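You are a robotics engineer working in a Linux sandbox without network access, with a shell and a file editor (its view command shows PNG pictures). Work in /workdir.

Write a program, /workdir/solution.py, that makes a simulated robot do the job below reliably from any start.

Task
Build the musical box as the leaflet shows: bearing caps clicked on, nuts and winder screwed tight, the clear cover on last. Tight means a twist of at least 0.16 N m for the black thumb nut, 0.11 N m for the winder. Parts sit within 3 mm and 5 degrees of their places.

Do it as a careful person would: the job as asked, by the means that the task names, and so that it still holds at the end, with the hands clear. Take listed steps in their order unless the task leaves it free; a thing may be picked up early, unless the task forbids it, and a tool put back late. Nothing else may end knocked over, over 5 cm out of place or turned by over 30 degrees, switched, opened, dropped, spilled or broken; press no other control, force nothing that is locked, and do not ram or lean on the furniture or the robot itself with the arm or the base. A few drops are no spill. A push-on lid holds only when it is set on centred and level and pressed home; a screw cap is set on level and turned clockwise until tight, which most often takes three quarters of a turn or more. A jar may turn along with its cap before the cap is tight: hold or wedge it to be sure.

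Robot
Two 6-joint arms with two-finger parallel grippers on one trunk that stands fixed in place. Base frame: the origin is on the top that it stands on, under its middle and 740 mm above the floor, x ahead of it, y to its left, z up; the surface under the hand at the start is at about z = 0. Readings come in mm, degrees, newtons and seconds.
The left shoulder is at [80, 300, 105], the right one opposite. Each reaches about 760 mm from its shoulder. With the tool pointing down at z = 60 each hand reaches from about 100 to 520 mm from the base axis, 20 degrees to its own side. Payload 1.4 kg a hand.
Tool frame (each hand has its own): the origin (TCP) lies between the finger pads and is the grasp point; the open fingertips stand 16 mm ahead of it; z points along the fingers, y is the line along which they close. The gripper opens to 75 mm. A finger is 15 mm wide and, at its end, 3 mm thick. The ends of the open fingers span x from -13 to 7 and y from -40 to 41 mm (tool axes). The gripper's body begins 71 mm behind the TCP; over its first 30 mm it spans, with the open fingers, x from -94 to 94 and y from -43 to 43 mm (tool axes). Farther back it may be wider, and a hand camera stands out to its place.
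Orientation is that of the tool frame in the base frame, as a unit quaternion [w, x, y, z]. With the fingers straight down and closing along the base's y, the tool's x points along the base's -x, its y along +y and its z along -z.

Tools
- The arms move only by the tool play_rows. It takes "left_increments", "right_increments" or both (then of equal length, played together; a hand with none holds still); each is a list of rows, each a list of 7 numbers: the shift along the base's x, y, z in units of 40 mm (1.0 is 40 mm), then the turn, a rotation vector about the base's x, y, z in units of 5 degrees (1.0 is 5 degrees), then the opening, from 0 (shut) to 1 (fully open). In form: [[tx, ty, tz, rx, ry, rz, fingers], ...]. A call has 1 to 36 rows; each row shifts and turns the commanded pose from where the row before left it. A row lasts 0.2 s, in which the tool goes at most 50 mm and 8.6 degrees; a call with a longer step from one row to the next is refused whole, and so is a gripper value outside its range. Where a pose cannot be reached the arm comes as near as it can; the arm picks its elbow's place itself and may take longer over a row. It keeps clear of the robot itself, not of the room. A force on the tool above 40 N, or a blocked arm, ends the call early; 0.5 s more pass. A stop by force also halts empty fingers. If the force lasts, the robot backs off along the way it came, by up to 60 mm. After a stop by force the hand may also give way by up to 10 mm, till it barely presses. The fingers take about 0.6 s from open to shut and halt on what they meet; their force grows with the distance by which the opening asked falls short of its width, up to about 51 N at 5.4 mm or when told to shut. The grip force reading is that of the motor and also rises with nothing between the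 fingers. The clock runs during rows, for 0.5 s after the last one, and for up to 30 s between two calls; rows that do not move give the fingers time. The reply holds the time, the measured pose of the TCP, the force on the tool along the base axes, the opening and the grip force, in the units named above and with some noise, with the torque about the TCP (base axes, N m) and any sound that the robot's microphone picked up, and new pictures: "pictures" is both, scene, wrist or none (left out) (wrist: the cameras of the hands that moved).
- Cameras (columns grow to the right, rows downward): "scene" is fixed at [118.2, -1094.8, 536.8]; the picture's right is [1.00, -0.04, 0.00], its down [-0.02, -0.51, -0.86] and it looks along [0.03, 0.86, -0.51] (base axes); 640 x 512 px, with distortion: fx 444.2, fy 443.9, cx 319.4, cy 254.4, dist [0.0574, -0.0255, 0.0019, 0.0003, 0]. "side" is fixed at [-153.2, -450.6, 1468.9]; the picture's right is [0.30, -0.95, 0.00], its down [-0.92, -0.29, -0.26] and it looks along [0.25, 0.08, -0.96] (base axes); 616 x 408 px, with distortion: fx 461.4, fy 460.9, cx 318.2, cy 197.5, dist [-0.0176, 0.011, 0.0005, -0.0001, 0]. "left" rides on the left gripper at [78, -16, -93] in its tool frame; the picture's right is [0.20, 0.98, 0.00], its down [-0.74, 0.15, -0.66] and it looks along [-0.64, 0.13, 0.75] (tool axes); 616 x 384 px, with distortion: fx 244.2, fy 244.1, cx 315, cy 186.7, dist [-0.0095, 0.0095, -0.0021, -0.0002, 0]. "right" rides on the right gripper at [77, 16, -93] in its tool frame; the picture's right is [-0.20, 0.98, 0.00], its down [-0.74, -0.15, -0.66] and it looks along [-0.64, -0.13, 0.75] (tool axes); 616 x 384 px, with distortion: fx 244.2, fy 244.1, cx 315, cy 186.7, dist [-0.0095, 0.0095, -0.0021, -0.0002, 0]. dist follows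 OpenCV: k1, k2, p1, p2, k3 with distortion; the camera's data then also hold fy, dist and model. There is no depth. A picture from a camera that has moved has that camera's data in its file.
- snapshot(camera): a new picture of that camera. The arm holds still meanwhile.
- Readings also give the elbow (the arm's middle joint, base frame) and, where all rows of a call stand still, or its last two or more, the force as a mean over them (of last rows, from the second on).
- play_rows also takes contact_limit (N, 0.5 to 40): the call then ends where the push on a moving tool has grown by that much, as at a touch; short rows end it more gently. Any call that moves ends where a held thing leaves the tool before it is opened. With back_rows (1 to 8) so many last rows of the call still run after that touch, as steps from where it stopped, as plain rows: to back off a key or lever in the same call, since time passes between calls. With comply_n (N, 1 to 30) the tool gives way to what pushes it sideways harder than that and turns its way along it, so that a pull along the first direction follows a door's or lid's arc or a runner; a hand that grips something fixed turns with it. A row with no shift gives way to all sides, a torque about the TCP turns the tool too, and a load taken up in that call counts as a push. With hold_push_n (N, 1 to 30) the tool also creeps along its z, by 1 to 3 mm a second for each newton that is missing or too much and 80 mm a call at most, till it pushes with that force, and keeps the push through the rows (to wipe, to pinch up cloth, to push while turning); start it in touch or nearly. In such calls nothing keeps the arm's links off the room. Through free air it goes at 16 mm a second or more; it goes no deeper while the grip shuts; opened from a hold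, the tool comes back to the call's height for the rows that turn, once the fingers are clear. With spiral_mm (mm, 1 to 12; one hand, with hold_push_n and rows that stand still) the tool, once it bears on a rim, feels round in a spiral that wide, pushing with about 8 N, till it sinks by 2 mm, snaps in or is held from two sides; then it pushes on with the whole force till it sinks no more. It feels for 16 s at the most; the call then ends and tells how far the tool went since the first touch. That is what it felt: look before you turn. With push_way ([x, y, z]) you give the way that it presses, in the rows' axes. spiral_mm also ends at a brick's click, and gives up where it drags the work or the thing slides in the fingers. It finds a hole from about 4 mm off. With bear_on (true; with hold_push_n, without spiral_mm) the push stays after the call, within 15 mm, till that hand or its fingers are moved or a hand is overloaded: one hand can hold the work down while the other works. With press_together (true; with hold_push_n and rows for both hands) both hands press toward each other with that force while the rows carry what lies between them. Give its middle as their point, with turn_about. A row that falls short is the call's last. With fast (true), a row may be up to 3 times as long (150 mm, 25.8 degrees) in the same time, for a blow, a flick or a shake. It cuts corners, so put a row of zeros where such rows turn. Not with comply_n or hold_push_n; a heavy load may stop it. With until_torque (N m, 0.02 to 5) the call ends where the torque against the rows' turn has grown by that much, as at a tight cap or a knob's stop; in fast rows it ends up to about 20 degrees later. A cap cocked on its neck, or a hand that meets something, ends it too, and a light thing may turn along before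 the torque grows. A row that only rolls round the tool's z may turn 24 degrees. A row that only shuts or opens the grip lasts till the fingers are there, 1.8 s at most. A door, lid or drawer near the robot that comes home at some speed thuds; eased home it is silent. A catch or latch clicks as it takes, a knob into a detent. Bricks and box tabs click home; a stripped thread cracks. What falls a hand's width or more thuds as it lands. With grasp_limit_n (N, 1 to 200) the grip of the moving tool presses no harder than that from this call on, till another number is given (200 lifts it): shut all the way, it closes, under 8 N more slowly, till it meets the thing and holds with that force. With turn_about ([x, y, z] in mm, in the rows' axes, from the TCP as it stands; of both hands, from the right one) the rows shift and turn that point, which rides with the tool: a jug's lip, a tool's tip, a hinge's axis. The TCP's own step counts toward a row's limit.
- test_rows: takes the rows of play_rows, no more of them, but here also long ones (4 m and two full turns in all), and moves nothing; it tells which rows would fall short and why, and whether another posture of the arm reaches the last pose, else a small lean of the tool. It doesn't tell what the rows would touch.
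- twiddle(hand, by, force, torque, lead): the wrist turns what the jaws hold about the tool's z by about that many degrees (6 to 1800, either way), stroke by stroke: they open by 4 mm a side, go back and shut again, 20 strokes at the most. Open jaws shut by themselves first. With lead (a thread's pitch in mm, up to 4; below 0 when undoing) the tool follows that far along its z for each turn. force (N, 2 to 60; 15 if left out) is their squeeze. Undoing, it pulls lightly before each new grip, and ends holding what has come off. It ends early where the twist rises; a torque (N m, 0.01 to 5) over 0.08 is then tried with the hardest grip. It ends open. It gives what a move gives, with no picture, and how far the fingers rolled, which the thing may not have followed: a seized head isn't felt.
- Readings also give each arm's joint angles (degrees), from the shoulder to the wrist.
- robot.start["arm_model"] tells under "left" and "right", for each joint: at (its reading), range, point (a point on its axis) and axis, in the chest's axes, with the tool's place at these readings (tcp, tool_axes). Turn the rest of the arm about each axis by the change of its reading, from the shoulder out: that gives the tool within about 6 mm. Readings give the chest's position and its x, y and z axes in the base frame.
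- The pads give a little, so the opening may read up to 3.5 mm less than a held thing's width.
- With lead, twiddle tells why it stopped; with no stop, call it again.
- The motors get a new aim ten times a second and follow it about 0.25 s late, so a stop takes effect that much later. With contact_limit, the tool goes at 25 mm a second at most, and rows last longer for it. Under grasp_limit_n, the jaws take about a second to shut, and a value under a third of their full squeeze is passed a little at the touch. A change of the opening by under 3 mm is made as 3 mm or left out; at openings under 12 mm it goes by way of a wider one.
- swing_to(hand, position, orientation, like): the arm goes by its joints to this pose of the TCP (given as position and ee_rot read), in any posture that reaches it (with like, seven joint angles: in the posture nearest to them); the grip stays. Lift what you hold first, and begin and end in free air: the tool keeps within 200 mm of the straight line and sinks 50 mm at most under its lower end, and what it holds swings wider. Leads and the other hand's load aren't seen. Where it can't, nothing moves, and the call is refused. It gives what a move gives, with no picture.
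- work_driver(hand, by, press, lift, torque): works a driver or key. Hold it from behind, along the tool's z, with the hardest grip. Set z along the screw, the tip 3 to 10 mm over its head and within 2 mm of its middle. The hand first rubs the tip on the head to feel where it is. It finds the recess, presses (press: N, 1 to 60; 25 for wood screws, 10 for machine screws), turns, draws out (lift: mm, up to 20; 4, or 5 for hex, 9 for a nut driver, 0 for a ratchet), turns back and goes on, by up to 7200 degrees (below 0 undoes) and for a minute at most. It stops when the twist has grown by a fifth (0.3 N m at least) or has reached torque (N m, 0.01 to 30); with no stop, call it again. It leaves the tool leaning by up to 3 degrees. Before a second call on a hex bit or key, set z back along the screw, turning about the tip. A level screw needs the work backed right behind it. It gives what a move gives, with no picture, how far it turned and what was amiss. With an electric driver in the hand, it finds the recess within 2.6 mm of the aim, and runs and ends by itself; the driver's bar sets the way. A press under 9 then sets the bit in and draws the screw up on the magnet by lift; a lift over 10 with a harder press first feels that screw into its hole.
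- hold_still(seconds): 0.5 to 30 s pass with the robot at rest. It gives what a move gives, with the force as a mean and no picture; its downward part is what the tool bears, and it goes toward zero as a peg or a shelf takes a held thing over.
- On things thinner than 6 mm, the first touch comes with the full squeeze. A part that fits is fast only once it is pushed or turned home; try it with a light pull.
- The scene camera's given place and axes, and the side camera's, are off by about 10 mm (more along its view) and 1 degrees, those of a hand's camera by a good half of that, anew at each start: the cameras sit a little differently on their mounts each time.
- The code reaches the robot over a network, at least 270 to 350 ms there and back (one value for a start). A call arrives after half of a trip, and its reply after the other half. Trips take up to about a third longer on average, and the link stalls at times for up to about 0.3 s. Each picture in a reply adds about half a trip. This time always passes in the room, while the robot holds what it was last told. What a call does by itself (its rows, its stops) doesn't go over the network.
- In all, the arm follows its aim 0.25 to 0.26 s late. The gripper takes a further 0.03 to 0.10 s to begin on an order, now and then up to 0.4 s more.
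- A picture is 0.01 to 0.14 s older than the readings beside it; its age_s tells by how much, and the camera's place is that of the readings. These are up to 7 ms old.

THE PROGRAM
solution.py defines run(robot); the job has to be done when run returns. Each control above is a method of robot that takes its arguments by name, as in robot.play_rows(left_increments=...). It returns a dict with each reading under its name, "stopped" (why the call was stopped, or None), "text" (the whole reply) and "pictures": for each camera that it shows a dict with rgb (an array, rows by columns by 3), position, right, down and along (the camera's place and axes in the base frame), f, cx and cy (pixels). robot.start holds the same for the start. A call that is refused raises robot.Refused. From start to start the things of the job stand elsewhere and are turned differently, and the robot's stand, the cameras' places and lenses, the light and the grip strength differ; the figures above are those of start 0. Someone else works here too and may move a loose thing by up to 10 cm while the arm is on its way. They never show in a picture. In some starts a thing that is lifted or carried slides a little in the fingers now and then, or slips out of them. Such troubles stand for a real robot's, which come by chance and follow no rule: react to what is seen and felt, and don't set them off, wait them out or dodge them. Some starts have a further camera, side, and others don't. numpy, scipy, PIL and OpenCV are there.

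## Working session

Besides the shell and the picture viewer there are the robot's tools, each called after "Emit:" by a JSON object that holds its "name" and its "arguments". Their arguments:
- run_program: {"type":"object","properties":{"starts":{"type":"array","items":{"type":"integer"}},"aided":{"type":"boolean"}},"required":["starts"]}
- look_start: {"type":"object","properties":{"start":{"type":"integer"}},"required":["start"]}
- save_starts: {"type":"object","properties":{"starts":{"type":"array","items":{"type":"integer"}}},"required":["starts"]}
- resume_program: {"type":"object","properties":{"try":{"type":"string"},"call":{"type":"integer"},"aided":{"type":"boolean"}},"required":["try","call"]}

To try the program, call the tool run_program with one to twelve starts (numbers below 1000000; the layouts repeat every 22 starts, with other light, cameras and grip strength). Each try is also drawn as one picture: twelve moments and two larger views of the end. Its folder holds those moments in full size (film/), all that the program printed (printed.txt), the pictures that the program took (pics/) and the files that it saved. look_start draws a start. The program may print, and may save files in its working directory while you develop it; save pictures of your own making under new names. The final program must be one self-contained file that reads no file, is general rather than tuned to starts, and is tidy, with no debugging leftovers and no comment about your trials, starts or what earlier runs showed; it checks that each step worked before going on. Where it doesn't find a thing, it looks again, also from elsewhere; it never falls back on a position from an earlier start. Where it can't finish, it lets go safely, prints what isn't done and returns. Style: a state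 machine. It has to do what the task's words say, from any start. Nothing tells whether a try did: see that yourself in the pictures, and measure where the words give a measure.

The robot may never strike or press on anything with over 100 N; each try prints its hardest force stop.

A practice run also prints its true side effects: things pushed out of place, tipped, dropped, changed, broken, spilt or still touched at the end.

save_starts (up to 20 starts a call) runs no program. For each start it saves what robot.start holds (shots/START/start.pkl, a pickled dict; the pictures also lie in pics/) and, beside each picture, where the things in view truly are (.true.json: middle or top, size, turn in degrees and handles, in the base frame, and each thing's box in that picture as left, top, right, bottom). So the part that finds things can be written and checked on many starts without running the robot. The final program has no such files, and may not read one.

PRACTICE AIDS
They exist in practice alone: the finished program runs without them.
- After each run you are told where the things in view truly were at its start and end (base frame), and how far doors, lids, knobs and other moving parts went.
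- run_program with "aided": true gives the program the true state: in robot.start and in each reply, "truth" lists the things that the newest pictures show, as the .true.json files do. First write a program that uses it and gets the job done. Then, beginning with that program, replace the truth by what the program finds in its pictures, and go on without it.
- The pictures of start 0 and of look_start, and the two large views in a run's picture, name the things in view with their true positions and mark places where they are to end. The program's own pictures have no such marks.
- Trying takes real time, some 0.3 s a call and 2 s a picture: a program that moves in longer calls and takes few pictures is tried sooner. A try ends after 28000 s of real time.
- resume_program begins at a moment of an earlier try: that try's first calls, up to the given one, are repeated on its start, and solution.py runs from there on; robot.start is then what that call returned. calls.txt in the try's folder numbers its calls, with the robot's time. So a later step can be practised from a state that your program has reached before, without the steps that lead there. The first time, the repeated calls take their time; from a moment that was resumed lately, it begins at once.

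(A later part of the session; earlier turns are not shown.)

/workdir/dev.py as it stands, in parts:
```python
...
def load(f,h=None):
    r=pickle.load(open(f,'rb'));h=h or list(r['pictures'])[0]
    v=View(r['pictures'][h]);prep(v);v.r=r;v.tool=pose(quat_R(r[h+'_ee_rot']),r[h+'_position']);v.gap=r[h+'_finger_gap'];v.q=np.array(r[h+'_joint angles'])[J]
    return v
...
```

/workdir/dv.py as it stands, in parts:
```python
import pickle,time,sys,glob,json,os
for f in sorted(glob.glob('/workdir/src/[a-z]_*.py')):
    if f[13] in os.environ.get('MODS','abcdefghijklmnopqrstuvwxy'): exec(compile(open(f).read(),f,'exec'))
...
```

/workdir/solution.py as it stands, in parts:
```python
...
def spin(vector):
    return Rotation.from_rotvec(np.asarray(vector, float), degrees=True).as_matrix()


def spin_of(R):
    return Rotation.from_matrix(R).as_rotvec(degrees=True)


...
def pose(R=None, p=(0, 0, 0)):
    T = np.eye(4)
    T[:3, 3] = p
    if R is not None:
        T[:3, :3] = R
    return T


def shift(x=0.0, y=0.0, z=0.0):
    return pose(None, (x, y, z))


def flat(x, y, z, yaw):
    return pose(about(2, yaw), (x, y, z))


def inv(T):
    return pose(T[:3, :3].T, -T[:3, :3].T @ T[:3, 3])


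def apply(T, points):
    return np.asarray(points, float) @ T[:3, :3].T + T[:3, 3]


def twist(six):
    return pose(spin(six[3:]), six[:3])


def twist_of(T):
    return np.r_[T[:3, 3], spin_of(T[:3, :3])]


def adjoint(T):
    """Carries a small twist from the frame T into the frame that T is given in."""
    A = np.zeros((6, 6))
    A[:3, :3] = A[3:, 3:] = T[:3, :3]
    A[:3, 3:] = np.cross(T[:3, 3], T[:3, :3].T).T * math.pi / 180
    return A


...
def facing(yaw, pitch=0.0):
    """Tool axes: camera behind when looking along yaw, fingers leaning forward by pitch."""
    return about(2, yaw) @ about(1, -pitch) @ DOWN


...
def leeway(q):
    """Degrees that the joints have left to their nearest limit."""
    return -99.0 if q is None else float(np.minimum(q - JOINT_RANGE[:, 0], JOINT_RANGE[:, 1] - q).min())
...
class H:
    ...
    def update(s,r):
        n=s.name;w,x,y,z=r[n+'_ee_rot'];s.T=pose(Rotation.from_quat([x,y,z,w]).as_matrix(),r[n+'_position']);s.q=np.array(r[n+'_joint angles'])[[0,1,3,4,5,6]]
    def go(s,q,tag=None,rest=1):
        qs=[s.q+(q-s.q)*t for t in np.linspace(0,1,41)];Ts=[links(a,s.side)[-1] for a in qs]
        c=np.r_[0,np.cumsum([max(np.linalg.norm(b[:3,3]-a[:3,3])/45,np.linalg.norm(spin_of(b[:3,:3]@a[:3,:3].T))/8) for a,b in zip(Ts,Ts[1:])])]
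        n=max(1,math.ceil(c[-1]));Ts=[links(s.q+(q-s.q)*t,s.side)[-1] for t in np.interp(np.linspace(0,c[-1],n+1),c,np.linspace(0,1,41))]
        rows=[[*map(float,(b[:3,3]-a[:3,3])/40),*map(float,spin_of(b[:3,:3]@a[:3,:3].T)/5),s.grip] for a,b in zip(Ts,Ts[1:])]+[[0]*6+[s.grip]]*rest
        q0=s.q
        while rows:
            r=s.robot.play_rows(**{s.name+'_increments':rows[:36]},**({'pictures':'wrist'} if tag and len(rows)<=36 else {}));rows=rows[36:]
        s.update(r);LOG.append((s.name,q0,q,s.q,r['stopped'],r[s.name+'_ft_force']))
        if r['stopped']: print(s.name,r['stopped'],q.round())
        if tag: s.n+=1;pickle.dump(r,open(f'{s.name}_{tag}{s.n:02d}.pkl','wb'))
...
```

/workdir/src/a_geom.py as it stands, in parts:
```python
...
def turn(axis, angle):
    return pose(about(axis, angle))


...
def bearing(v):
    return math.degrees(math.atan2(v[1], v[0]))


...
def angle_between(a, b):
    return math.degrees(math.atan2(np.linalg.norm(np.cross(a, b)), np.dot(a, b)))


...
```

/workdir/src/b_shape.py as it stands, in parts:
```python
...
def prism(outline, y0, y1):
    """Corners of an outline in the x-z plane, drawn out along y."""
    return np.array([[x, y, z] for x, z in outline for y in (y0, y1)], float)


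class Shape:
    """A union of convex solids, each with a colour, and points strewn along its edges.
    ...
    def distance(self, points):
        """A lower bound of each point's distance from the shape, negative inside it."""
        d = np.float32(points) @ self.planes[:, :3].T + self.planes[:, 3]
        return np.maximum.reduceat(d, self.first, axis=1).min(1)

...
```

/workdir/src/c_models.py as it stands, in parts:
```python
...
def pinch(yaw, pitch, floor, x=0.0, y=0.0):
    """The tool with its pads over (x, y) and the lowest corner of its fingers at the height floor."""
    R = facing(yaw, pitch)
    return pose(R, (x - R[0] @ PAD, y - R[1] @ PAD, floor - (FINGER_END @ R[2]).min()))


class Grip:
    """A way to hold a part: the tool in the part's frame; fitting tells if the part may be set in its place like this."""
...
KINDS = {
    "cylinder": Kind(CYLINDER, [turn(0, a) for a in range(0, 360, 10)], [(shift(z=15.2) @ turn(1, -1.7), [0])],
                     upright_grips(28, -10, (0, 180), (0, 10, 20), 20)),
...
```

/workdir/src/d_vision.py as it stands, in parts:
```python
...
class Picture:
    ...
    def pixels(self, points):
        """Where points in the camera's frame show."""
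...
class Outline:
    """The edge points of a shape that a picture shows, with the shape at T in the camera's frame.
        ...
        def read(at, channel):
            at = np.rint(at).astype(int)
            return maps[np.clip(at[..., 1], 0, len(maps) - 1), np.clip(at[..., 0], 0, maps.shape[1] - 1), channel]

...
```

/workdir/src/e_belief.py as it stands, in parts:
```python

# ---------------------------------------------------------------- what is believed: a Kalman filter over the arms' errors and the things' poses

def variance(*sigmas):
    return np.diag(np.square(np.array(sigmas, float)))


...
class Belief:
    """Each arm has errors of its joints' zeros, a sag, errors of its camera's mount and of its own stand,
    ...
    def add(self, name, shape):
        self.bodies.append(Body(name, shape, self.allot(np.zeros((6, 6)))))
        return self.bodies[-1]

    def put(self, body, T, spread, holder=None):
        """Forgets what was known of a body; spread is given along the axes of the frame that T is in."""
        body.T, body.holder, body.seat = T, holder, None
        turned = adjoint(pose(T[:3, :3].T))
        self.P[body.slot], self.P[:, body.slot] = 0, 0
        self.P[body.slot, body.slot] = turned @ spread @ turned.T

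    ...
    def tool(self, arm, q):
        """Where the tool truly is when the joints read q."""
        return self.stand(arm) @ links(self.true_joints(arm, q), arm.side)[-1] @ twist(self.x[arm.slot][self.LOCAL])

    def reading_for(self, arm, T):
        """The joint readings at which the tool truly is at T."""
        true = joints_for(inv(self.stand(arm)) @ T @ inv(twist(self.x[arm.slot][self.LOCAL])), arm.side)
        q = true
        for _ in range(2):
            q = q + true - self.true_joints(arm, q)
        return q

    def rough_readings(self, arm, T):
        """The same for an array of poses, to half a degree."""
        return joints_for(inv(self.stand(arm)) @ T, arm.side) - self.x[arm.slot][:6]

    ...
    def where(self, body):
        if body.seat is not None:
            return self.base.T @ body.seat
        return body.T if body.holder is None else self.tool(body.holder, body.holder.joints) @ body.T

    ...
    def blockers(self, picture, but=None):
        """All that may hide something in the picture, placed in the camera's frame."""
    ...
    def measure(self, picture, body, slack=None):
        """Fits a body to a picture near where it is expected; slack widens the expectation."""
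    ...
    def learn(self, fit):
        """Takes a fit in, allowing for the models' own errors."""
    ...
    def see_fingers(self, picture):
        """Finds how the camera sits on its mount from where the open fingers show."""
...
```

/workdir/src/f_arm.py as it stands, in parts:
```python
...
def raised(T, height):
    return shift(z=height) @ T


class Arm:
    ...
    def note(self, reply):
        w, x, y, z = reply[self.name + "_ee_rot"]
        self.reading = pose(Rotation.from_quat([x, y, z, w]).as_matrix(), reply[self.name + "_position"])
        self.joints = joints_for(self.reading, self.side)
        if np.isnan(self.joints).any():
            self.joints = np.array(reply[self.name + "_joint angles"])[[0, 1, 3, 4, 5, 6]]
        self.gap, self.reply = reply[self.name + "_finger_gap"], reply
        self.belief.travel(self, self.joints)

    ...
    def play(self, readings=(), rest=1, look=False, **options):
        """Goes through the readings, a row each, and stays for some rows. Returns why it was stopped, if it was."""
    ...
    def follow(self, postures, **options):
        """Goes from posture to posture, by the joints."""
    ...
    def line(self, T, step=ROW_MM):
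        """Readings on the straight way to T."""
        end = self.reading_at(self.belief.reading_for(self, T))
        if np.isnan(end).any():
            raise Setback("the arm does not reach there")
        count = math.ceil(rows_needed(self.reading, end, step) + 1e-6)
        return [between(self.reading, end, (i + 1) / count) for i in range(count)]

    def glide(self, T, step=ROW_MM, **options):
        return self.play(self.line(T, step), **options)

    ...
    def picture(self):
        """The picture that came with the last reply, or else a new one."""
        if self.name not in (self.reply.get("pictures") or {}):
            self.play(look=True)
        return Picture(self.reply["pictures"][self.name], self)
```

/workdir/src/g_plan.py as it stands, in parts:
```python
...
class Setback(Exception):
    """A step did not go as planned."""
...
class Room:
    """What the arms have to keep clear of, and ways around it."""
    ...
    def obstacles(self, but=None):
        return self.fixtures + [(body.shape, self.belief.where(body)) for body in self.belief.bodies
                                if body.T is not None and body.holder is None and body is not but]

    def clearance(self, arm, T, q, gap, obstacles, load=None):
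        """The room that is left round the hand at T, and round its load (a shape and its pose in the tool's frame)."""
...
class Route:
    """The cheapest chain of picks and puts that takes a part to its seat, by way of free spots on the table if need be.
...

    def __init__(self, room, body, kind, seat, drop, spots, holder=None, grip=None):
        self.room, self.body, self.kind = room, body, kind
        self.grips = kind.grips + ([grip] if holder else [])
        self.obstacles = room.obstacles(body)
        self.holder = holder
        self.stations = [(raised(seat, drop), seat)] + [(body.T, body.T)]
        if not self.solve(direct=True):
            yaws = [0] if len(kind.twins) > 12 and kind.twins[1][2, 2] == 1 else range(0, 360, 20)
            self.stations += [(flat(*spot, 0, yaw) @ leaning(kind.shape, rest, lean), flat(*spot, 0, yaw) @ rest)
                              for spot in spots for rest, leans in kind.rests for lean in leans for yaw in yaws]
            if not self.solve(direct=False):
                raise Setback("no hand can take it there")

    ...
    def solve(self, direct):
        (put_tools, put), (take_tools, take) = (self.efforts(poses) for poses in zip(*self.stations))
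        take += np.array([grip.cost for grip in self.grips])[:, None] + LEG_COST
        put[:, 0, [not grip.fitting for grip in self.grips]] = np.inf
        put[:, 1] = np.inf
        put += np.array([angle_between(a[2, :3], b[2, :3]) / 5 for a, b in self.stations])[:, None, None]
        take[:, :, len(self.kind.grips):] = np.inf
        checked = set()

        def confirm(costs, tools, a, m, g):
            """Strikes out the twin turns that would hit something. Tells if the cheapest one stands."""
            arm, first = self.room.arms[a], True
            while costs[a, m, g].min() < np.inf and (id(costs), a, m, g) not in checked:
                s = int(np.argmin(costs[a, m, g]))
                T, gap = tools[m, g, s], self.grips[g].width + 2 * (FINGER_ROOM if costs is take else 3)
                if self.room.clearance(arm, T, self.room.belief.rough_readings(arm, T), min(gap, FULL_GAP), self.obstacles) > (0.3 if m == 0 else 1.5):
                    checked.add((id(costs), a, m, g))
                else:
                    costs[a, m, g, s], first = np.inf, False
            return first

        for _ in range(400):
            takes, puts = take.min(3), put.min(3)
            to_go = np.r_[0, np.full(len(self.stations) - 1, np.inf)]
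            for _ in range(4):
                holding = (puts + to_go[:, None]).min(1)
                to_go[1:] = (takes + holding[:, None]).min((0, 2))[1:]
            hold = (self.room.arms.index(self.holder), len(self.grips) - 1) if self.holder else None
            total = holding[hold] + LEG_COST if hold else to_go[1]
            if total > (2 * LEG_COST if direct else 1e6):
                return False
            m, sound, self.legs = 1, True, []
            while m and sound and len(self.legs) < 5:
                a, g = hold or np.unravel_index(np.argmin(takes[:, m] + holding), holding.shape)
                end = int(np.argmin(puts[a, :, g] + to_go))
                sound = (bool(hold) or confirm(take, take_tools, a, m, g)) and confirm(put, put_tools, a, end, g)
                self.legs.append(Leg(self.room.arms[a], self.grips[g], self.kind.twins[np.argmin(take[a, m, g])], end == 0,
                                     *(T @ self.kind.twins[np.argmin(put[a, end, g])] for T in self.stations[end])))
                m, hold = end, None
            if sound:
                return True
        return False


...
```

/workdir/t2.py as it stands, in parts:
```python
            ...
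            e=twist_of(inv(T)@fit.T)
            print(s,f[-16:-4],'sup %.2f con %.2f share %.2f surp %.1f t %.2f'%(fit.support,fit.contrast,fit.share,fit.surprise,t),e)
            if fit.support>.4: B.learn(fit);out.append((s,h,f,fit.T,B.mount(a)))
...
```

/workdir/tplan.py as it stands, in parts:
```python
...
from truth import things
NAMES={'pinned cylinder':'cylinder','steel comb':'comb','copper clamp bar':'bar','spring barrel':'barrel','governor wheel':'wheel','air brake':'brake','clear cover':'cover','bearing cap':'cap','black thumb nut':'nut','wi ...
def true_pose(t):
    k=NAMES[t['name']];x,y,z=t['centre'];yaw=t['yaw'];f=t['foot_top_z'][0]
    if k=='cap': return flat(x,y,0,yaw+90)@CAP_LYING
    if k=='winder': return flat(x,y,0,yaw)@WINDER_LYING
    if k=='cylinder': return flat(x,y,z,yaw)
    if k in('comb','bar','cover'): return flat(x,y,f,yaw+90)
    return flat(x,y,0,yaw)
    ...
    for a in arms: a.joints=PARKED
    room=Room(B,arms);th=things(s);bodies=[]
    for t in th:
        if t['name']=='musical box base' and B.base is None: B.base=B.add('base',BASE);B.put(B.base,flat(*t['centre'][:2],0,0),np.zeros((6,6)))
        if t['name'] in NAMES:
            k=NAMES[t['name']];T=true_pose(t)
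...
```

```bash
cd /workdir && python3 - <<'E'
s=open('src/e_belief.py').read()
s=s.replace('''    def put(self, body, T, spread, holder=None):
        """Forgets what was known of a body; spread is given along the axes of the frame that T is in."""
        body.T, body.holder, body.seat = T, holder, None
        turned = adjoint(pose(T[:3, :3].T))
''','''    def put(self, body, T, spread, holder=None):
        """Forgets what was known of a body. spread is given along the base's axes, or about the pads of the arm that holds it."""
        body.T, body.holder, body.seat = T, holder, None
        turned = adjoint(inv(T) @ shift(*(PAD if holder else T[:3, 3])))
''')
open('src/e_belief.py','w').write(s)
E
cat > src/i_skills.py <<'E'


# ---------------------------------------------------------------- handling

ON_TABLE = variance(4, 4, 0.2, 0.3, 0.3, 5)
IN_HAND = variance(1.0, 0.3, 1.0, 1.0, 1.5, 1.0)
SLIDING = variance(0.6, 0.05, 0.6, 0.2, 1.5, 0.2)
TOUCH = 8.0


class Hands:
    """What the two arms can do with the parts."""

    def __init__(self, robot):
        self.robot, self.belief = robot, Belief()
        self.arms = [Arm(name, robot, self.belief) for name in ("right", "left")]
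        self.room = Room(self.belief, self.arms)

    def park(self, arm):
        if np.abs(arm.joints - PARKED).max() > 5:
            arm.follow(self.room.way(arm, PARKED), rest=0)

    def travel(self, arm, T, **options):
        self.park(self.arms[self.arms[0] is arm])
        goal = self.belief.reading_for(arm, T)
        if leeway(goal) < 1:
            raise Setback("the arm does not reach there")
        if arm.follow(self.room.way(arm, goal), **options):
            raise Setback("the arm was stopped on its way")

    def sight(self, picture, body, slack=None):
        """Measures a body in a picture. Tells if it was seen."""
        fit = self.belief.measure(picture, body, slack)
        seen = fit.share > 0.2 and fit.support > 0.4
        log("sight", body.name, seen, "sup %.2f con %.2f share %.2f surp %.1f" % (fit.support, fit.contrast, fit.share, getattr(fit, "surprise", 0)), fit.move)
        show(picture, body, fit)
        if seen:
            self.belief.learn(fit)
        return seen

    def take(self, body, leg):
        arm, grip = leg.arm, leg.grip
        hold = leg.twin @ grip.tool
        arm.opening = min(FULL_GAP, grip.width + 2 * FINGER_ROOM)
        self.travel(arm, raised(body.T @ hold, HOVER), look=True)
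        self.sight(arm.picture(), body)
        top = apply(body.T, body.shape.corners)[:, 2].max()
        above = top + 3 - apply(body.T @ hold, FINGER_END)[:, 2].min()
        arm.glide(raised(body.T @ hold, min(above, 20)), look=True)
        self.sight(arm.picture(), body)
        self.align(arm, lambda: raised(body.T @ hold, min(above, 20) - 2), 1.0)
        arm.glide(raised(body.T @ hold, 2), 5, contact_limit=TOUCH)
        arm.glide(body.T @ hold, 5, contact_limit=TOUCH)
        off = twist_of(inv(arm.tool) @ body.T @ hold)
        log("take off", off)
        arm.grip(0)
        log("gap", arm.gap, "width", grip.width)
        self.belief.put(body, twist(off * (1, 0, 1, 0, 1, 0)) @ inv(grip.tool), IN_HAND, arm)
        arm.load = body
        arm.glide(raised(arm.tool, HOVER), 15, look=True)
        self.sight(arm.picture(), body)

    def align(self, arm, target, tolerance):
        for _ in range(3):
            if np.linalg.norm((arm.tool - target())[:2, 3]) < tolerance:
                return
            arm.glide(target())

    def let_go(self, arm, room=3.0):
        body = arm.load
        T = self.belief.where(body)
        arm.grip(arm.gap + 2 + 2 * room, rest=2)
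        arm.load = None
        self.belief.put(body, T, ON_TABLE)
        return body

    def set_down(self, body, leg):
        arm = leg.arm
        self.travel(arm, raised(leg.release @ inv(body.T), 20), look=True)
        self.sight(arm.picture(), body)
        arm.glide(raised(leg.release @ inv(body.T), 5), 10)
        arm.glide(raised(leg.release @ inv(body.T), -3), 2, contact_limit=4)
        log("set down at", twist_of(inv(leg.release) @ self.belief.where(body)))
        self.let_go(arm, 5)
        self.belief.put(body, leg.rest, ON_TABLE)
        arm.glide(raised(arm.tool, HOVER), 15, look=True)
        self.sight(arm.picture(), body)
E
cat > devhook.py <<'E'


# ---- development hooks
import os, pickle, time, sys, json, glob
np.set_printoptions(precision=2, suppress=True, linewidth=200)
DEV = dict(calls=0, shown=0)
def log(*a):
    with open('log.txt', 'a') as f: print(*a, file=f)
def show(picture, body, fit, tag=''):
    B = picture.arm.belief
    uv = picture.pixels(apply(fit.T, body.shape.corners)); c = (uv.max(0) + uv.min(0)) / 2; r = float(np.clip((uv.max(0) - uv.min(0)).max() * .75, 45, 260)); sc = 200 / r
    A = np.array([[sc, 0, 200 - sc * c[0]], [0, sc, 200 - sc * c[1]]])
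    im = cv2.warpAffine(picture.rgb[:, :, ::-1], A, (400, 400), flags=cv2.INTER_CUBIC); im = ((im / 255.) ** .8 * 255).astype(np.uint8)
    for u, v in Outline(picture, body.shape, fit.T, B.blockers(picture, body)).uv @ A[:, :2].T + A[:, 2]: cv2.circle(im, (int(u + .5), int(v + .5)), 0, (255, 0, 255), -1)
    DEV['shown'] += 1; name = '%03d_%02d_%s' % (DEV['calls'], DEV['shown'] % 100, body.name)
    cv2.putText(im, name + ' %.2f' % fit.support + tag, (4, 14), 0, .5, (0, 255, 255), 1); os.makedirs('fit', exist_ok=True); cv2.imwrite('fit/' + name + '.jpg', im, [1, 92])
class Recorder:
    def __init__(s, robot): s.r = robot; s.start = robot.start; s.Refused = robot.Refused
    def __getstate__(s): return {}
    def __getattr__(s, name):
        if name.startswith('__'): raise AttributeError(name)
        def call(**k):
            r = getattr(s.r, name)(**k); DEV['calls'] += 1
            os.makedirs('rec', exist_ok=True); pickle.dump((name, k, r), open('rec/%04d.pkl' % DEV['calls'], 'wb'))
            h = k.get('hand') or ('left' if 'left_increments' in k else 'right'); rows = k.get(h + '_increments')
            o = {a: b for a, b in k.items() if 'increments' not in a}
            if h + '_position' in r:
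                tot = np.sum(rows, 0)[:6] * [40, 40, 40, 5, 5, 5] if rows else ''
                extra = [l for l in r['text'].split('\n') if not l.startswith(('t:', 'left_', 'right_', 'chest', 'left joints', 'right joints', 'truth'))]
                log('#%d t%.0f %s %s n%d' % (DEV['calls'], r['t'], h[0], name if name != 'play_rows' else '', len(rows or ())), np.round(tot, 1) if rows else '', o or '', '-> p', r[h + '_position'], 'F', r[h + '_ft_force'], 'M', r[h + '_torque'], 'gap', r[h + '_finger_gap'], r[h + '_grasp_force'], ('STOP ' + str(r['stopped'])) if r['stopped'] else '', ' | '.join(extra)[:400])
            DEV['last'] = r
            return r
        return call
def truth(name):
    return [(t['centre'], t['yaw'], t['tilt'], t['foot_top_z']) for t in DEV['last'].get('truth', []) if name in t['name']]
E
cat > exp2.py <<'E'
sys.path.insert(0,'/workdir')
NAMES={'pinned cylinder':'cylinder','steel comb':'comb','copper clamp bar':'bar','spring barrel':'barrel','governor wheel':'wheel','air brake':'brake','clear cover':'cover','bearing cap':'cap','black thumb nut':'nut','winder':'winder'}
BY={0:-160,5:-160,7:-160,8:-160,19:-160,2:40,11:40,20:40,10:90,21:90,14:-60}
def things(s):
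    th=[]
    for ss in (s%22, s%22+22):
        for f in glob.glob(f'/workdir/shots/{ss}/pics/*.true.json'): th+=json.load(open(f))['things']
    return th
def true_pose(t):
    k=NAMES[t['name']];x,y,z=t['centre'];yaw=t['yaw'];f=t['foot_top_z'][0]
    if k=='cap': return flat(x,y,0,yaw+90)@CAP_LYING
    if k=='winder': return flat(x,y,0,yaw)@WINDER_LYING
    if k=='cylinder': return flat(x,y,z,yaw)@turn(1,-1.7 if z<16 else 0)
    if k in('comb','bar','cover'): return flat(x,y,f,yaw+90)
    return flat(x,y,0,yaw)
SEATS={'cylinder':[(flat(22.2,-3.07,57.9,90),0)],'cap':[(shift(*p,51.9),3) for p in POSTS],'comb':[(shift(-21.5,-5.07,52.3),16)],'bar':[(shift(-36.25,-5.07,58.3),1.5)],'nut':[(shift(*p,62.3),0) for p in STUDS],
 'barrel':[(shift(*ARBOR,33.9),0)],'winder':[(shift(*ARBOR,55),6)],'brake':[(flat(*BRAKE_PIN,35.9,90),0)],'wheel':[(shift(*WHEEL_PIN,33.9),0)],'cover':[(shift(z=21.6),0)]}
ENTRY={'cylinder':10,'cap':12.1,'comb':20.7,'bar':14.7,'nut':10.7,'barrel':31.2,'winder':10.1,'brake':27.5,'wheel':21.3,'cover':65}
def setup(H,s,th):
    B=H.belief;s=s%22
    B.base=B.add('base',BASE);B.put(B.base,flat(225 if s in(13,21) else 275,BY.get(s,140),0,0),variance(3,3,.3,.1,.1,1))
    H.room.fixtures.append((Shape([('',prism([(245,0),(440,0),(400,268)],-410,10))],step=10),B.base.T.copy()))
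    for t in th:
        if t['name'] in NAMES:
            k=NAMES[t['name']];T=true_pose(t)
            if any(b.name==k and np.linalg.norm(b.T[:3,3]-T[:3,3])<14 for b in B.bodies): continue
            B.put(B.add(k,KINDS[k].shape),T,variance(3,3,.4,.4,.6,3))
def spots_for(H,b):
    obs=H.room.obstacles(b);g=np.array([(x,y,5) for x in range(100,460,20) for y in range(-480,200,20)],float)
    d=np.min([sh.distance(apply(inv(T),g)) for sh,T in obs],0)-b.shape.radius;spots=[]
    for _ in range(14):
        i=np.argmax(np.minimum(d,60)-0.03*np.linalg.norm(g[:,:2]-(200,-80),axis=1))
        if d[i]<15: break
        spots.append(g[i,:2]);d[np.linalg.norm(g-g[i],axis=1)<70]=-1
    return spots
def look_base(H,arm):
    B=H.belief;n=0
    for dx,dy,yaw,pitch in((-20,-70,30,8),(-30,0,0,12),(-20,50,75,15),(-20,-40,-30,5)):
        T=B.base.T@pose(facing(yaw*arm.side,pitch),(dx,dy*arm.side,135))
        if leeway(B.reading_for(arm,T))>4:
            H.travel(arm,T,look=True);H.sight(arm.picture(),B.base)
def fetch(H,b,i=0):
    B=H.belief;seat,drop=SEATS[b.name][i];kind=KINDS[b.name]
    for _ in range(4):
        leg=Route(H.room,b,kind,B.base.T@seat,drop,spots_for(H,b)).legs[0];arm=leg.arm
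        log('== take',b.name,arm.name,kind.grips.index(leg.grip),leg.last);H.take(b,leg);log('truth',truth(b.name),'believed',apply(B.where(b),b.shape.centre))
        leg=Route(H.room,b,kind,B.base.T@seat,drop,spots_for(H,b),arm,Grip(inv(b.T),leg.grip.width,0,leg.grip.fitting)).legs[0]
        if leg.last: return arm,inv(B.base.T)@leg.rest
        H.set_down(b,leg);log('truth',truth(b.name),'believed',apply(B.where(b),b.shape.centre))
def hover(H,arm,b,seat):
    B=H.belief;e=ENTRY[b.name];at=lambda h:raised(B.base.T@seat@inv(b.T),h)
    H.travel(arm,at(e+15),look=True);p=arm.picture();H.sight(p,b);H.sight(p,B.base)
    arm.glide(at(e+5),look=True);p=arm.picture();H.sight(p,b);H.sight(p,B.base)
    H.align(arm,lambda:at(e+3),.5);log('truth',truth(b.name),'believed',apply(B.where(b),b.shape.centre));off(H,b,seat)
    return at
def off(H,b,seat):
    B=H.belief;T=B.where(b);S=B.base.T@seat;log('  offset',b.name,T[:3,3]-S[:3,3],spin_of(T[:3,:3]@S[:3,:3].T));return T[2,3]-S[2,3]
def check(H,arm,b,seat,h=30):
    B=H.belief;arm.glide(raised(arm.tool,h),15,look=True);p=arm.picture();H.sight(p,B.base);log('truth',truth(b.name))
    B.put(b,B.base.T@seat,variance(1,1,5,3,3,3));H.sight(p,b);off(H,b,seat);b.seat=seat
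def drop_in(H,b,i=0,depth=-2):
    arm,seat=fetch(H,b,i);at=hover(H,arm,b,seat);e=ENTRY[b.name]
    arm.glide(at(max(depth,e-4)),2,contact_limit=6);h=off(H,b,seat)
    if h>max(depth,e-4)+2.5 and b.name in('barrel','brake','wheel','bar'):
        arm.play(rest=2,hold_push_n=6,spiral_mm=3,push_way=[0,0,-1]);h=off(H,b,seat)
    if depth<e-4:
        arm.glide(raised(arm.tool,depth-h),4,contact_limit=6);off(H,b,seat)
    arm.play(look=True);log('truth',truth(b.name))
    return arm,seat
def mark(H,name): log('MARK',name,DEV['calls']);pickle.dump((H,DEV['calls']),open(f'mark_{name}.pkl','wb'))
def screw(H,arm,b,seat):
    r=H.robot
    arm.note(r.twiddle(hand=arm.name,by=360,force=25,lead=1.0));off(H,b,seat);arm.opening=arm.gap;arm.play(look=True);log('truth',truth(b.name))
    arm.note(r.twiddle(hand=arm.name,by=720,force=25,lead=1.0,torque=.2));off(H,b,seat);arm.opening=arm.gap;arm.play(look=True);log('truth',truth(b.name))
def run(robot):
    s=int(os.getcwd().split('start')[-1]);H=Hands(Recorder(robot));B=H.belief
    for a in H.arms: log('fingers',B.see_fingers(a.picture()))
    setup(H,s,things(s));R=H.arms[0];look_base(H,R)
    get=lambda k:[b for b in B.bodies if b.name==k and b.seat is None][0]
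    for k in {0:['cylinder','cap','cap1','comb'],5:['barrel','winder'],7:['brake','wheel','cover'],8:['nut','cap'],19:['comb','bar','nut']}[s]:
        i=int(k=='cap1');k=k.rstrip('1');b=get(k);mark(H,k+str(i))
        try:
            arm,seat=drop_in(H,b,i,{'comb':15.5,'bar':0}.get(k,-2));mark(H,k+str(i)+'in')
            if k=='nut': screw(H,arm,b,seat)
            if k=='cap':
                for f in(10,20,30): arm.glide(raised(arm.tool,-15),3,contact_limit=f);off(H,b,seat)
                arm.play([raised(arm.reading,3)])
            H.let_go(arm,2);check(H,arm,b,seat)
        except Setback as e: log('SETBACK',e);print('setback',k,e);break
E
cat > mk.sh <<'E'
#!/bin/sh
cat src/[a-y]_*.py "$@" > solution.py
E
chmod +x mk.sh; ./mk.sh devhook.py exp2.py; cat > mock.py <<'E'
# kinematic mock: catches plain errors
import sys,os,pickle,numpy as np
s=int(sys.argv[1]);os.makedirs(f'/tmp/mock_start{s}',exist_ok=True);os.chdir(f'/tmp/mock_start{s}');os.system('rm -rf log.txt fit rec')
exec(open('/workdir/solution.py').read())
class Mock:
    Refused=RuntimeError
    def __init__(m):
        m.start=pickle.load(open(f'/workdir/shots/{s}/start.pkl','rb'));m.r=dict(m.start);m.T={}
        for h in('left','right'):
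            w,x,y,z=m.r[h+'_ee_rot'];m.T[h]=pose(Rotation.from_quat([x,y,z,w]).as_matrix(),m.r[h+'_position'])
    def play_rows(m,**k):
        r=m.r=dict(m.r);r['stopped']=None;r['pictures']={};r['text']=''
        for h in('left','right'):
            for row in k.get(h+'_increments',()):
                assert np.linalg.norm(row[:3])<=1.25 and np.linalg.norm(row[3:6])*5<=8.6 and 0<=row[6]<=1,row
                m.T[h]=pose(spin(np.array(row[3:6])*5)@m.T[h][:3,:3],m.T[h][:3,3]+np.array(row[:3])*40);r['t']+=.2;r[h+'_finger_gap']=row[6]*75
                r[h+'_position']=m.T[h][:3,3].round(1).tolist();r[h+'_ee_rot']=np.roll(Rotation.from_matrix(m.T[h][:3,:3]).as_quat(),1)
                if k.get('pictures'): r['pictures'][h]={**m.start['pictures'][h],'rgb':np.zeros((384,616,3),np.uint8)}
        r['t']+=.9;return r
    def twiddle(m,**k): return m.play_rows()
t=time.time();run(Mock());print(s,'calls',DEV['calls'],'t',DEV['last']['t'],'cpu',time.time()-t)
E
for s in 0 5 7 8 19; do python3 mock.py $s 2>&1 | tail -5; grep -E "==|SETB" /tmp/mock_start$s/log.txt; done
```

```text
0 calls 98 t 203.39999999999884 cpu 31.54863691329956
== take cylinder right 0 True
== take cap right 9 False
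== take cap right 0 True
== take cap right 3 False
== take cap right 10 False
== take cap right 0 True
== take comb right 0 True
setback winder no hand can take it there
5 calls 18 t 39.79999999999998 cpu 7.184929132461548
== take barrel right 0 True
SETBACK no hand can take it there
7 calls 44 t 92.60000000000048 cpu 14.559078693389893
== take brake right 0 True
== take wheel right 0 True
== take cover right 10 True
8 calls 61 t 111.50000000000061 cpu 15.736972570419312
== take nut right 0 True
== take cap right 6 False
== take cap right 10 False
== take cap right 0 True
19 calls 48 t 92.20000000000046 cpu 14.655328750610352
== take comb right 1 True
== take bar right 0 True
== take nut right 0 True
```

```bash
cd /workdir && python3 - <<'E'
s=open('src/g_plan.py').read()
s=s.replace('''    def __init__(self, room, body, kind, seat, drop, spots, holder=None, grip=None):''','''    def __init__(self, room, body, kind, seats, drop, spots, holder=None, grip=None):''')
s=s.replace('''        self.holder = holder
        self.stations = [(raised(seat, drop), seat)] + [(body.T, body.T)]
''','''        self.holder, self.here = holder, len(seats)
        self.stations = [(raised(seat, drop), seat) for seat in seats] + [(body.T, body.T)]
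''')
s=s.replace('''        put[:, 0, [not grip.fitting for grip in self.grips]] = np.inf
        put[:, 1] = np.inf
''','''        here = self.here
        put[:, :here, [not grip.fitting for grip in self.grips]] = np.inf
        put[:, here] = np.inf
''')
s=s.replace("(0.3 if m == 0 else 1.5)","(0.3 if m < here else 1.5)")
s=s.replace('''            to_go = np.r_[0, np.full(len(self.stations) - 1, np.inf)]''','''            to_go = np.where(np.arange(len(self.stations)) < here, 0, np.inf)''')
s=s.replace("to_go[1:] = (takes + holding[:, None]).min((0, 2))[1:]","to_go[here:] = (takes + holding[:, None]).min((0, 2))[here:]")
s=s.replace("if hold else to_go[1]","if hold else to_go[here]")
s=s.replace("m, sound, self.legs = 1, True, []","m, sound, self.legs = here, True, []").replace("while m and sound","while m >= here and sound").replace("end == 0,","end < here,")
open('src/g_plan.py','w').write(s)
for f in('exp2.py','tplan.py'):
    s=open(f).read()
    s=s.replace("B.base.T@seat,drop,","[B.base.T@seat@t for t in (ROUND[:12] if b.name=='winder' else ROUND[:1])],drop,")
    if f=='tplan.py':
        s=s.replace("        if t['name']=='musical box base' and B.base is None: B.base=B.add('base',BASE);B.put(B.base,flat(*t['centre'][:2],0,0),np.zeros((6,6)))\n","")
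        s=s.replace("bodies=[]\n","bodies=[];B.base=B.add('base',BASE);B.put(B.base,flat(225 if s in(13,21) else 275,{0:-160,5:-160,7:-160,8:-160,19:-160,2:40,11:40,20:40,10:90,21:90,14:-60}.get(s,140),0,0),np.zeros((6,6)));room.fixtures.append((Shape([('',prism([(245,0),(440,0),(400,268)],-410,10))],step=10),B.base.T.copy()))\n")
    open(f,'w').write(s)
E
python3 tplan.py $(seq 0 21)
```

```text
0 [ 275. -160.] cylinder:R0 cap:R9R0 cap:R3R10R0 comb:R0 bar:R0 nut:R0 nut:R0 barrel:R0 winder:R6 brake:R1 wheel:R0 cover:R10
1 [275. 140.] cylinder:R3L3 cap:R6R10L0 cap:R4R10L0 comb:L3 bar:R0L0 nut:R0L0 nut:R0 barrel:FAIL(14,0s) winder:L6 brake:R2L0 wheel:R0 cover:L42
2 [275.  40.] cylinder:R0 cap:FAIL(14,0s) cap:R3R10R0 comb:R1 bar:R1 nut:R0 nut:R0 barrel:R1 winder:R3L6 brake:R0 wheel:FAIL(14,0s) cover:L38
3 [275. 140.] cylinder:L0L3 cap:R3R10L0 cap:R3R10L0 comb:R0L2 bar:R1L0 nut:R0L0 nut:R0 barrel:L1 winder:R5L6 brake:R1 wheel:R1 cover:L42
4 [275. 140.] cylinder:R1 cap:R10L0 cap:R10L0 comb:R1L2 bar:R1L0 nut:FAIL(14,0s) nut:R0 barrel:R0L0 winder:R3L6 brake:R3L0 wheel:L0 cover:L42
5 [ 275. -160.] cylinder:R0 cap:R7L10R0 cap:R3R10R0 comb:R1 bar:R0 nut:R0 nut:R0 barrel:R0 winder:FAIL(14,0s) brake:R1 wheel:R0 cover:R10
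6 [275. 140.] cylinder:R3R1 cap:R4L10L0 cap:R10R0L0 comb:R0L2 bar:R0L0 nut:R0L0 nut:R0 barrel:L0 winder:R0L6 brake:L0 wheel:L0 cover:L42
7 [ 275. -160.] cylinder:R0 cap:R7L10R0 cap:FAIL(14,0s) comb:R1 bar:R0 nut:R0 nut:R0 barrel:R0 winder:R6 brake:R0 wheel:R0 cover:R10
8 [ 275. -160.] cylinder:R0 cap:R6L10R0 cap:R8L10R0 comb:R0 bar:R0 nut:R0 nut:R0 barrel:R0 winder:R6 brake:R0 wheel:R0 cover:R10
9 [275. 140.] cylinder:R1 cap:R7L10L0 cap:R3R10L0 comb:R0L2 bar:R1L0 nut:R0L0 nut:R3L0 barrel:R0L0 winder:R3L6 brake:R1 wheel:R0 cover:L42
10 [275.  90.] cylinder:R3R0 cap:R10L0 cap:R6R10L0 comb:R1 bar:R1 nut:R0L0 nut:R0 barrel:R0L0 winder:R0L6 brake:R1 wheel:R0 cover:L42
11 [275.  40.] cylinder:R0 cap:FAIL(14,0s) cap:FAIL(14,0s) comb:R1 bar:R1 nut:R0 nut:R0 barrel:R1 winder:R5L6 brake:R1 wheel:R0 cover:L38
12 [275. 140.] cylinder:R3L3 cap:R9L0 cap:R7R10L0 comb:R2L2 bar:R0L0 nut:R0L0 nut:R0 barrel:L0 winder:FAIL(14,0s) brake:R1 wheel:R0 cover:L42
13 [225. 140.] cylinder:R1 cap:R6R10L0 cap:FAIL(14,0s) comb:L3 bar:R0L0 nut:FAIL(14,0s) nut:R0 barrel:R0L0 winder:R0L6 brake:R2R1 wheel:L0 cover:L42
14 [275. -60.] cylinder:R0 cap:FAIL(14,0s) cap:R6R10R0 comb:R0 bar:R0 nut:R0 nut:R0 barrel:R0 winder:R3L6 brake:R0 wheel:R0 cover:R10
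15 [275. 140.] cylinder:R1 cap:R4R10L0 cap:FAIL(14,0s) comb:R0L2 bar:R1L0 nut:L0 nut:R0 barrel:R0L0 winder:R0L6 brake:L1 wheel:R0 cover:L42
16 [275. 140.] cylinder:R3L3 cap:R3R10L0 cap:FAIL(14,0s) comb:R0L2 bar:R1L0 nut:R0L0 nut:R0 barrel:L1 winder:L6 brake:R1 wheel:L0 cover:L42
17 [275. 140.] cylinder:L3 cap:R6R10L0 cap:R4R10L0 comb:R0L2 bar:R0L0 nut:R0L0 nut:L0 barrel:R0L0 winder:FAIL(14,0s) brake:R1 wheel:R0 cover:L42
18 [275. 140.] cylinder:R3R1 cap:R7R10L0 cap:R3R10L0 comb:R2L2 bar:R0L0 nut:R0L0 nut:R0 barrel:L0 winder:R2L6 brake:R1 wheel:L0 cover:L42
19 [ 275. -160.] cylinder:R0 cap:R9R0 cap:R9R0 comb:R1 bar:R0 nut:R0 nut:R0 barrel:R0 winder:R3L6 brake:R1 wheel:FAIL(14,0s) cover:R10
20 [275.  40.] cylinder:L3 cap:FAIL(14,0s) cap:R6R10R0 comb:R1 bar:R1 nut:R0 nut:R0 barrel:R1 winder:R3L6 brake:R0 wheel:R0 cover:L38
21 [225.  90.] cylinder:R0 cap:FAIL(14,0s) cap:R6L10L0 comb:R1 bar:R1 nut:L0 nut:R0 barrel:FAIL(14,0s) winder:R3L6 brake:R0 wheel:R0 cover:L38
```

```bash
cd /workdir && python3 - <<'E'
s=open('exp2.py').read()
s=s.replace("5:['barrel','winder']","8:['barrel','winder']").replace("8:['nut','cap']","5:['nut']")
s+='''    if s==5:
        b=get('cap');spot=spots_for(H,b);spot=min(spot,key=lambda p:abs(np.hypot(p[0]-60,p[1]+300)-270));az=bearing(spot-(60,-300));log('spot',spot);R.opening=30
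        for pitch in(0,52,-42,-36):
            try:
                G=flat(*spot,0,az)@pinch(0,pitch,0);low=apply(G,GRIPPER_CORNERS)[:,2].min();log('pitch',pitch,'lowest',low)
                H.travel(R,raised(G,18-low));R.glide(raised(G,-low-22),2,contact_limit=5,look=True)
                log('touch',pitch,apply(R.tool,GRIPPER_CORNERS)[:,2].min(),apply(R.tool,FINGER_END)[:,2].min(),angle_between(R.tool[:3,2],-Z));robot.snapshot(camera='scene');R.glide(raised(R.tool,30))
            except Setback as e: log(e)
'''
open('exp2.py','w').write(s)
E
./mk.sh devhook.py exp2.py; sed -i 's/    def twiddle(m,\*\*k)/    def snapshot(m,**k): return m.r\n    def twiddle(m,**k)/' mock.py; for s in 5 8; do python3 mock.py $s 2>&1 | tail -5; grep -E "==|SETB|touch|pitch|spot|the arm" /tmp/mock_start$s/log.txt; done
```

```text
5 calls 31 t 72.70000000000029 cpu 7.367319583892822
== take nut right 0 True
spot [120. -80.]
pitch 0 lowest 0.0
touch 0 -21.999999999999844 -21.999999999999844 1.0489899692138363e-13
pitch 52 lowest -10.410946816039818
touch 52 -22.013649004656198 -11.602702188616403 51.999999999999986
pitch -42 lowest -13.953437632702991
the arm does not reach there
pitch -36 lowest -2.5874066535963447
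touch -36 -22.02801497986988 -19.440608326273555 35.999999999999986
setback winder no hand can take it there
8 calls 18 t 38.59999999999998 cpu 6.780271053314209
== take barrel right 0 True
SETBACK no hand can take it there
```

```bash
cd /workdir && cat > dbg.py <<'E'
import os,sys
os.chdir('/tmp/mock_start8')
exec(open('/workdir/solution.py').read())
H,_=pickle.load(open('mark_winder0.pkl','rb'));B=H.belief
b=[b for b in B.bodies if b.name=='winder'][0];seat,drop=SEATS['winder'][0];kind=KINDS['winder']
print(b.T, [ (x.name,B.where(x)[:3,3]) for x in B.bodies])
for arm in H.arms:
  for a in range(0,360,15):
    T=raised(B.base.T@seat@turn(2,a),drop)@kind.grips[6].tool;q=B.rough_readings(arm,T)
    if leeway(q)>0: print(arm.name,a,q,leeway(q),H.room.clearance(arm,T,q,17.6,H.room.obstacles(b)),apply(T,GRIPPER_CORNERS)[:,2].min())
  for t in kind.twins:
    T=b.T@t@kind.grips[6].tool;q=B.rough_readings(arm,T);print('pick',q,leeway(q),apply(T,GRIPPER_CORNERS)[:,2].min())
E
python3 dbg.py
```

```text
[[   0.56   -0.23   -0.8   464.56]
 [  -0.83   -0.15   -0.54 -296.21]
 [   0.      0.96   -0.28    9.8 ]
 [   0.      0.      0.      1.  ]] [('base', array([ 275., -160.,    0.])), ('cylinder', array([ 108., -475.,   15.])), ('comb', array([ 374., -404.,   14.])), ('bar', array([ 435., -404.,   14.])), ('barrel', array([250.75, -69.5 ,  33.9 ])), ('wheel', array([ 295., -411.,    0.])), ('brake', array([ 392., -613.,    0.])), ('cover', array([ 440., -137.,    0.])), ('cap', array([ 256.75, -540.91,    5.  ])), ('cap', array([ 473.19, -483.72,    5.  ])), ('nut', array([ 300., -349.,    0.])), ('nut', array([ 219., -493.,    0.])), ('winder', array([ 464.56, -296.21,    9.8 ]))]
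right 60 [ 83.45  33.73 107.83  75.25 144.1  -47.26] 12.74710504635948 1.6396722793579102 10.698080071790386
right 75 [ 86.09  21.43 124.85  53.62 150.05 -67.34] 27.950770524539905 -4.4595489501953125 10.698080071790386
right 90 [ 86.81   6.44 143.84  23.75 151.83 -96.76] 21.237848599005133 -4.168853759765625 10.698080071790386
right 195 [ 13.91  10.81 138.36  32.87  28.02  87.68] 26.019509518179348 -29.139190673828125 10.698080071790386
right 210 [ 15.28  25.18 119.87  60.5   31.35  60.77] 27.504771104289432 -34.00157165527344 10.698080071790386
right 225 [ 18.3   36.74 103.33  80.14  37.93  43.03] 7.864013856706265 -45.787010192871094 10.698080071790386
pick [ -8.83  11.59 124.83   8.27  61.82 -33.69] 50.170669149171715 1.5000000000000018
pick [   0.64  127.33   26.24 -143.51   83.43 -147.21] -55.50548634138693 -122.14581406310353
left 90 [ 88.01  31.67 107.22  37.38 151.94 -94.23] 23.769670073187385 -89.91517604768813 10.698080071790386
left 105 [ 87.4   47.34  80.91  73.73 149.58 -64.91] 14.266309581987713 -85.90827502927341 10.698080071790386
left 315 [37.59 41.54 90.63 61.47 28.89 74.52] 26.529356497025702 -72.60072600601502 10.698080071790386
left 330 [ 37.6   26.73 115.88  23.41  28.93 105.87] 12.131099467401555 -70.85805466614705 10.698080071790386
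pick [ 63.5     nan    nan    nan 133.53 100.37] -99.0 1.5000000000000018
pick [ 55.74    nan    nan    nan 102.    90.26] -99.0 -122.14581406310353
```

```bash
cd /workdir && sed -i "s/8:\['barrel','winder'\]/7:['barrel','winder']/; s/7:\['brake','wheel','cover'\]/8:['brake','wheel','cover']/" exp2.py && sed -i 's/ROUND\[:12\] if/[turn(2,a) for a in range(0,180,5)] if/' exp2.py tplan.py && ./mk.sh devhook.py exp2.py; for s in 7 8; do python3 mock.py $s 2>&1 | tail -5; grep -E "==|SETB|touch|pitch|spot|the arm" /tmp/mock_start$s/log.txt; done
```

```text
7 calls 32 t 73.00000000000027 cpu 13.627551555633545
== take barrel right 0 True
== take winder right 6 True
8 calls 44 t 88.8000000000004 cpu 12.547893762588501
== take brake right 0 True
== take wheel right 0 True
== take cover right 10 True
```

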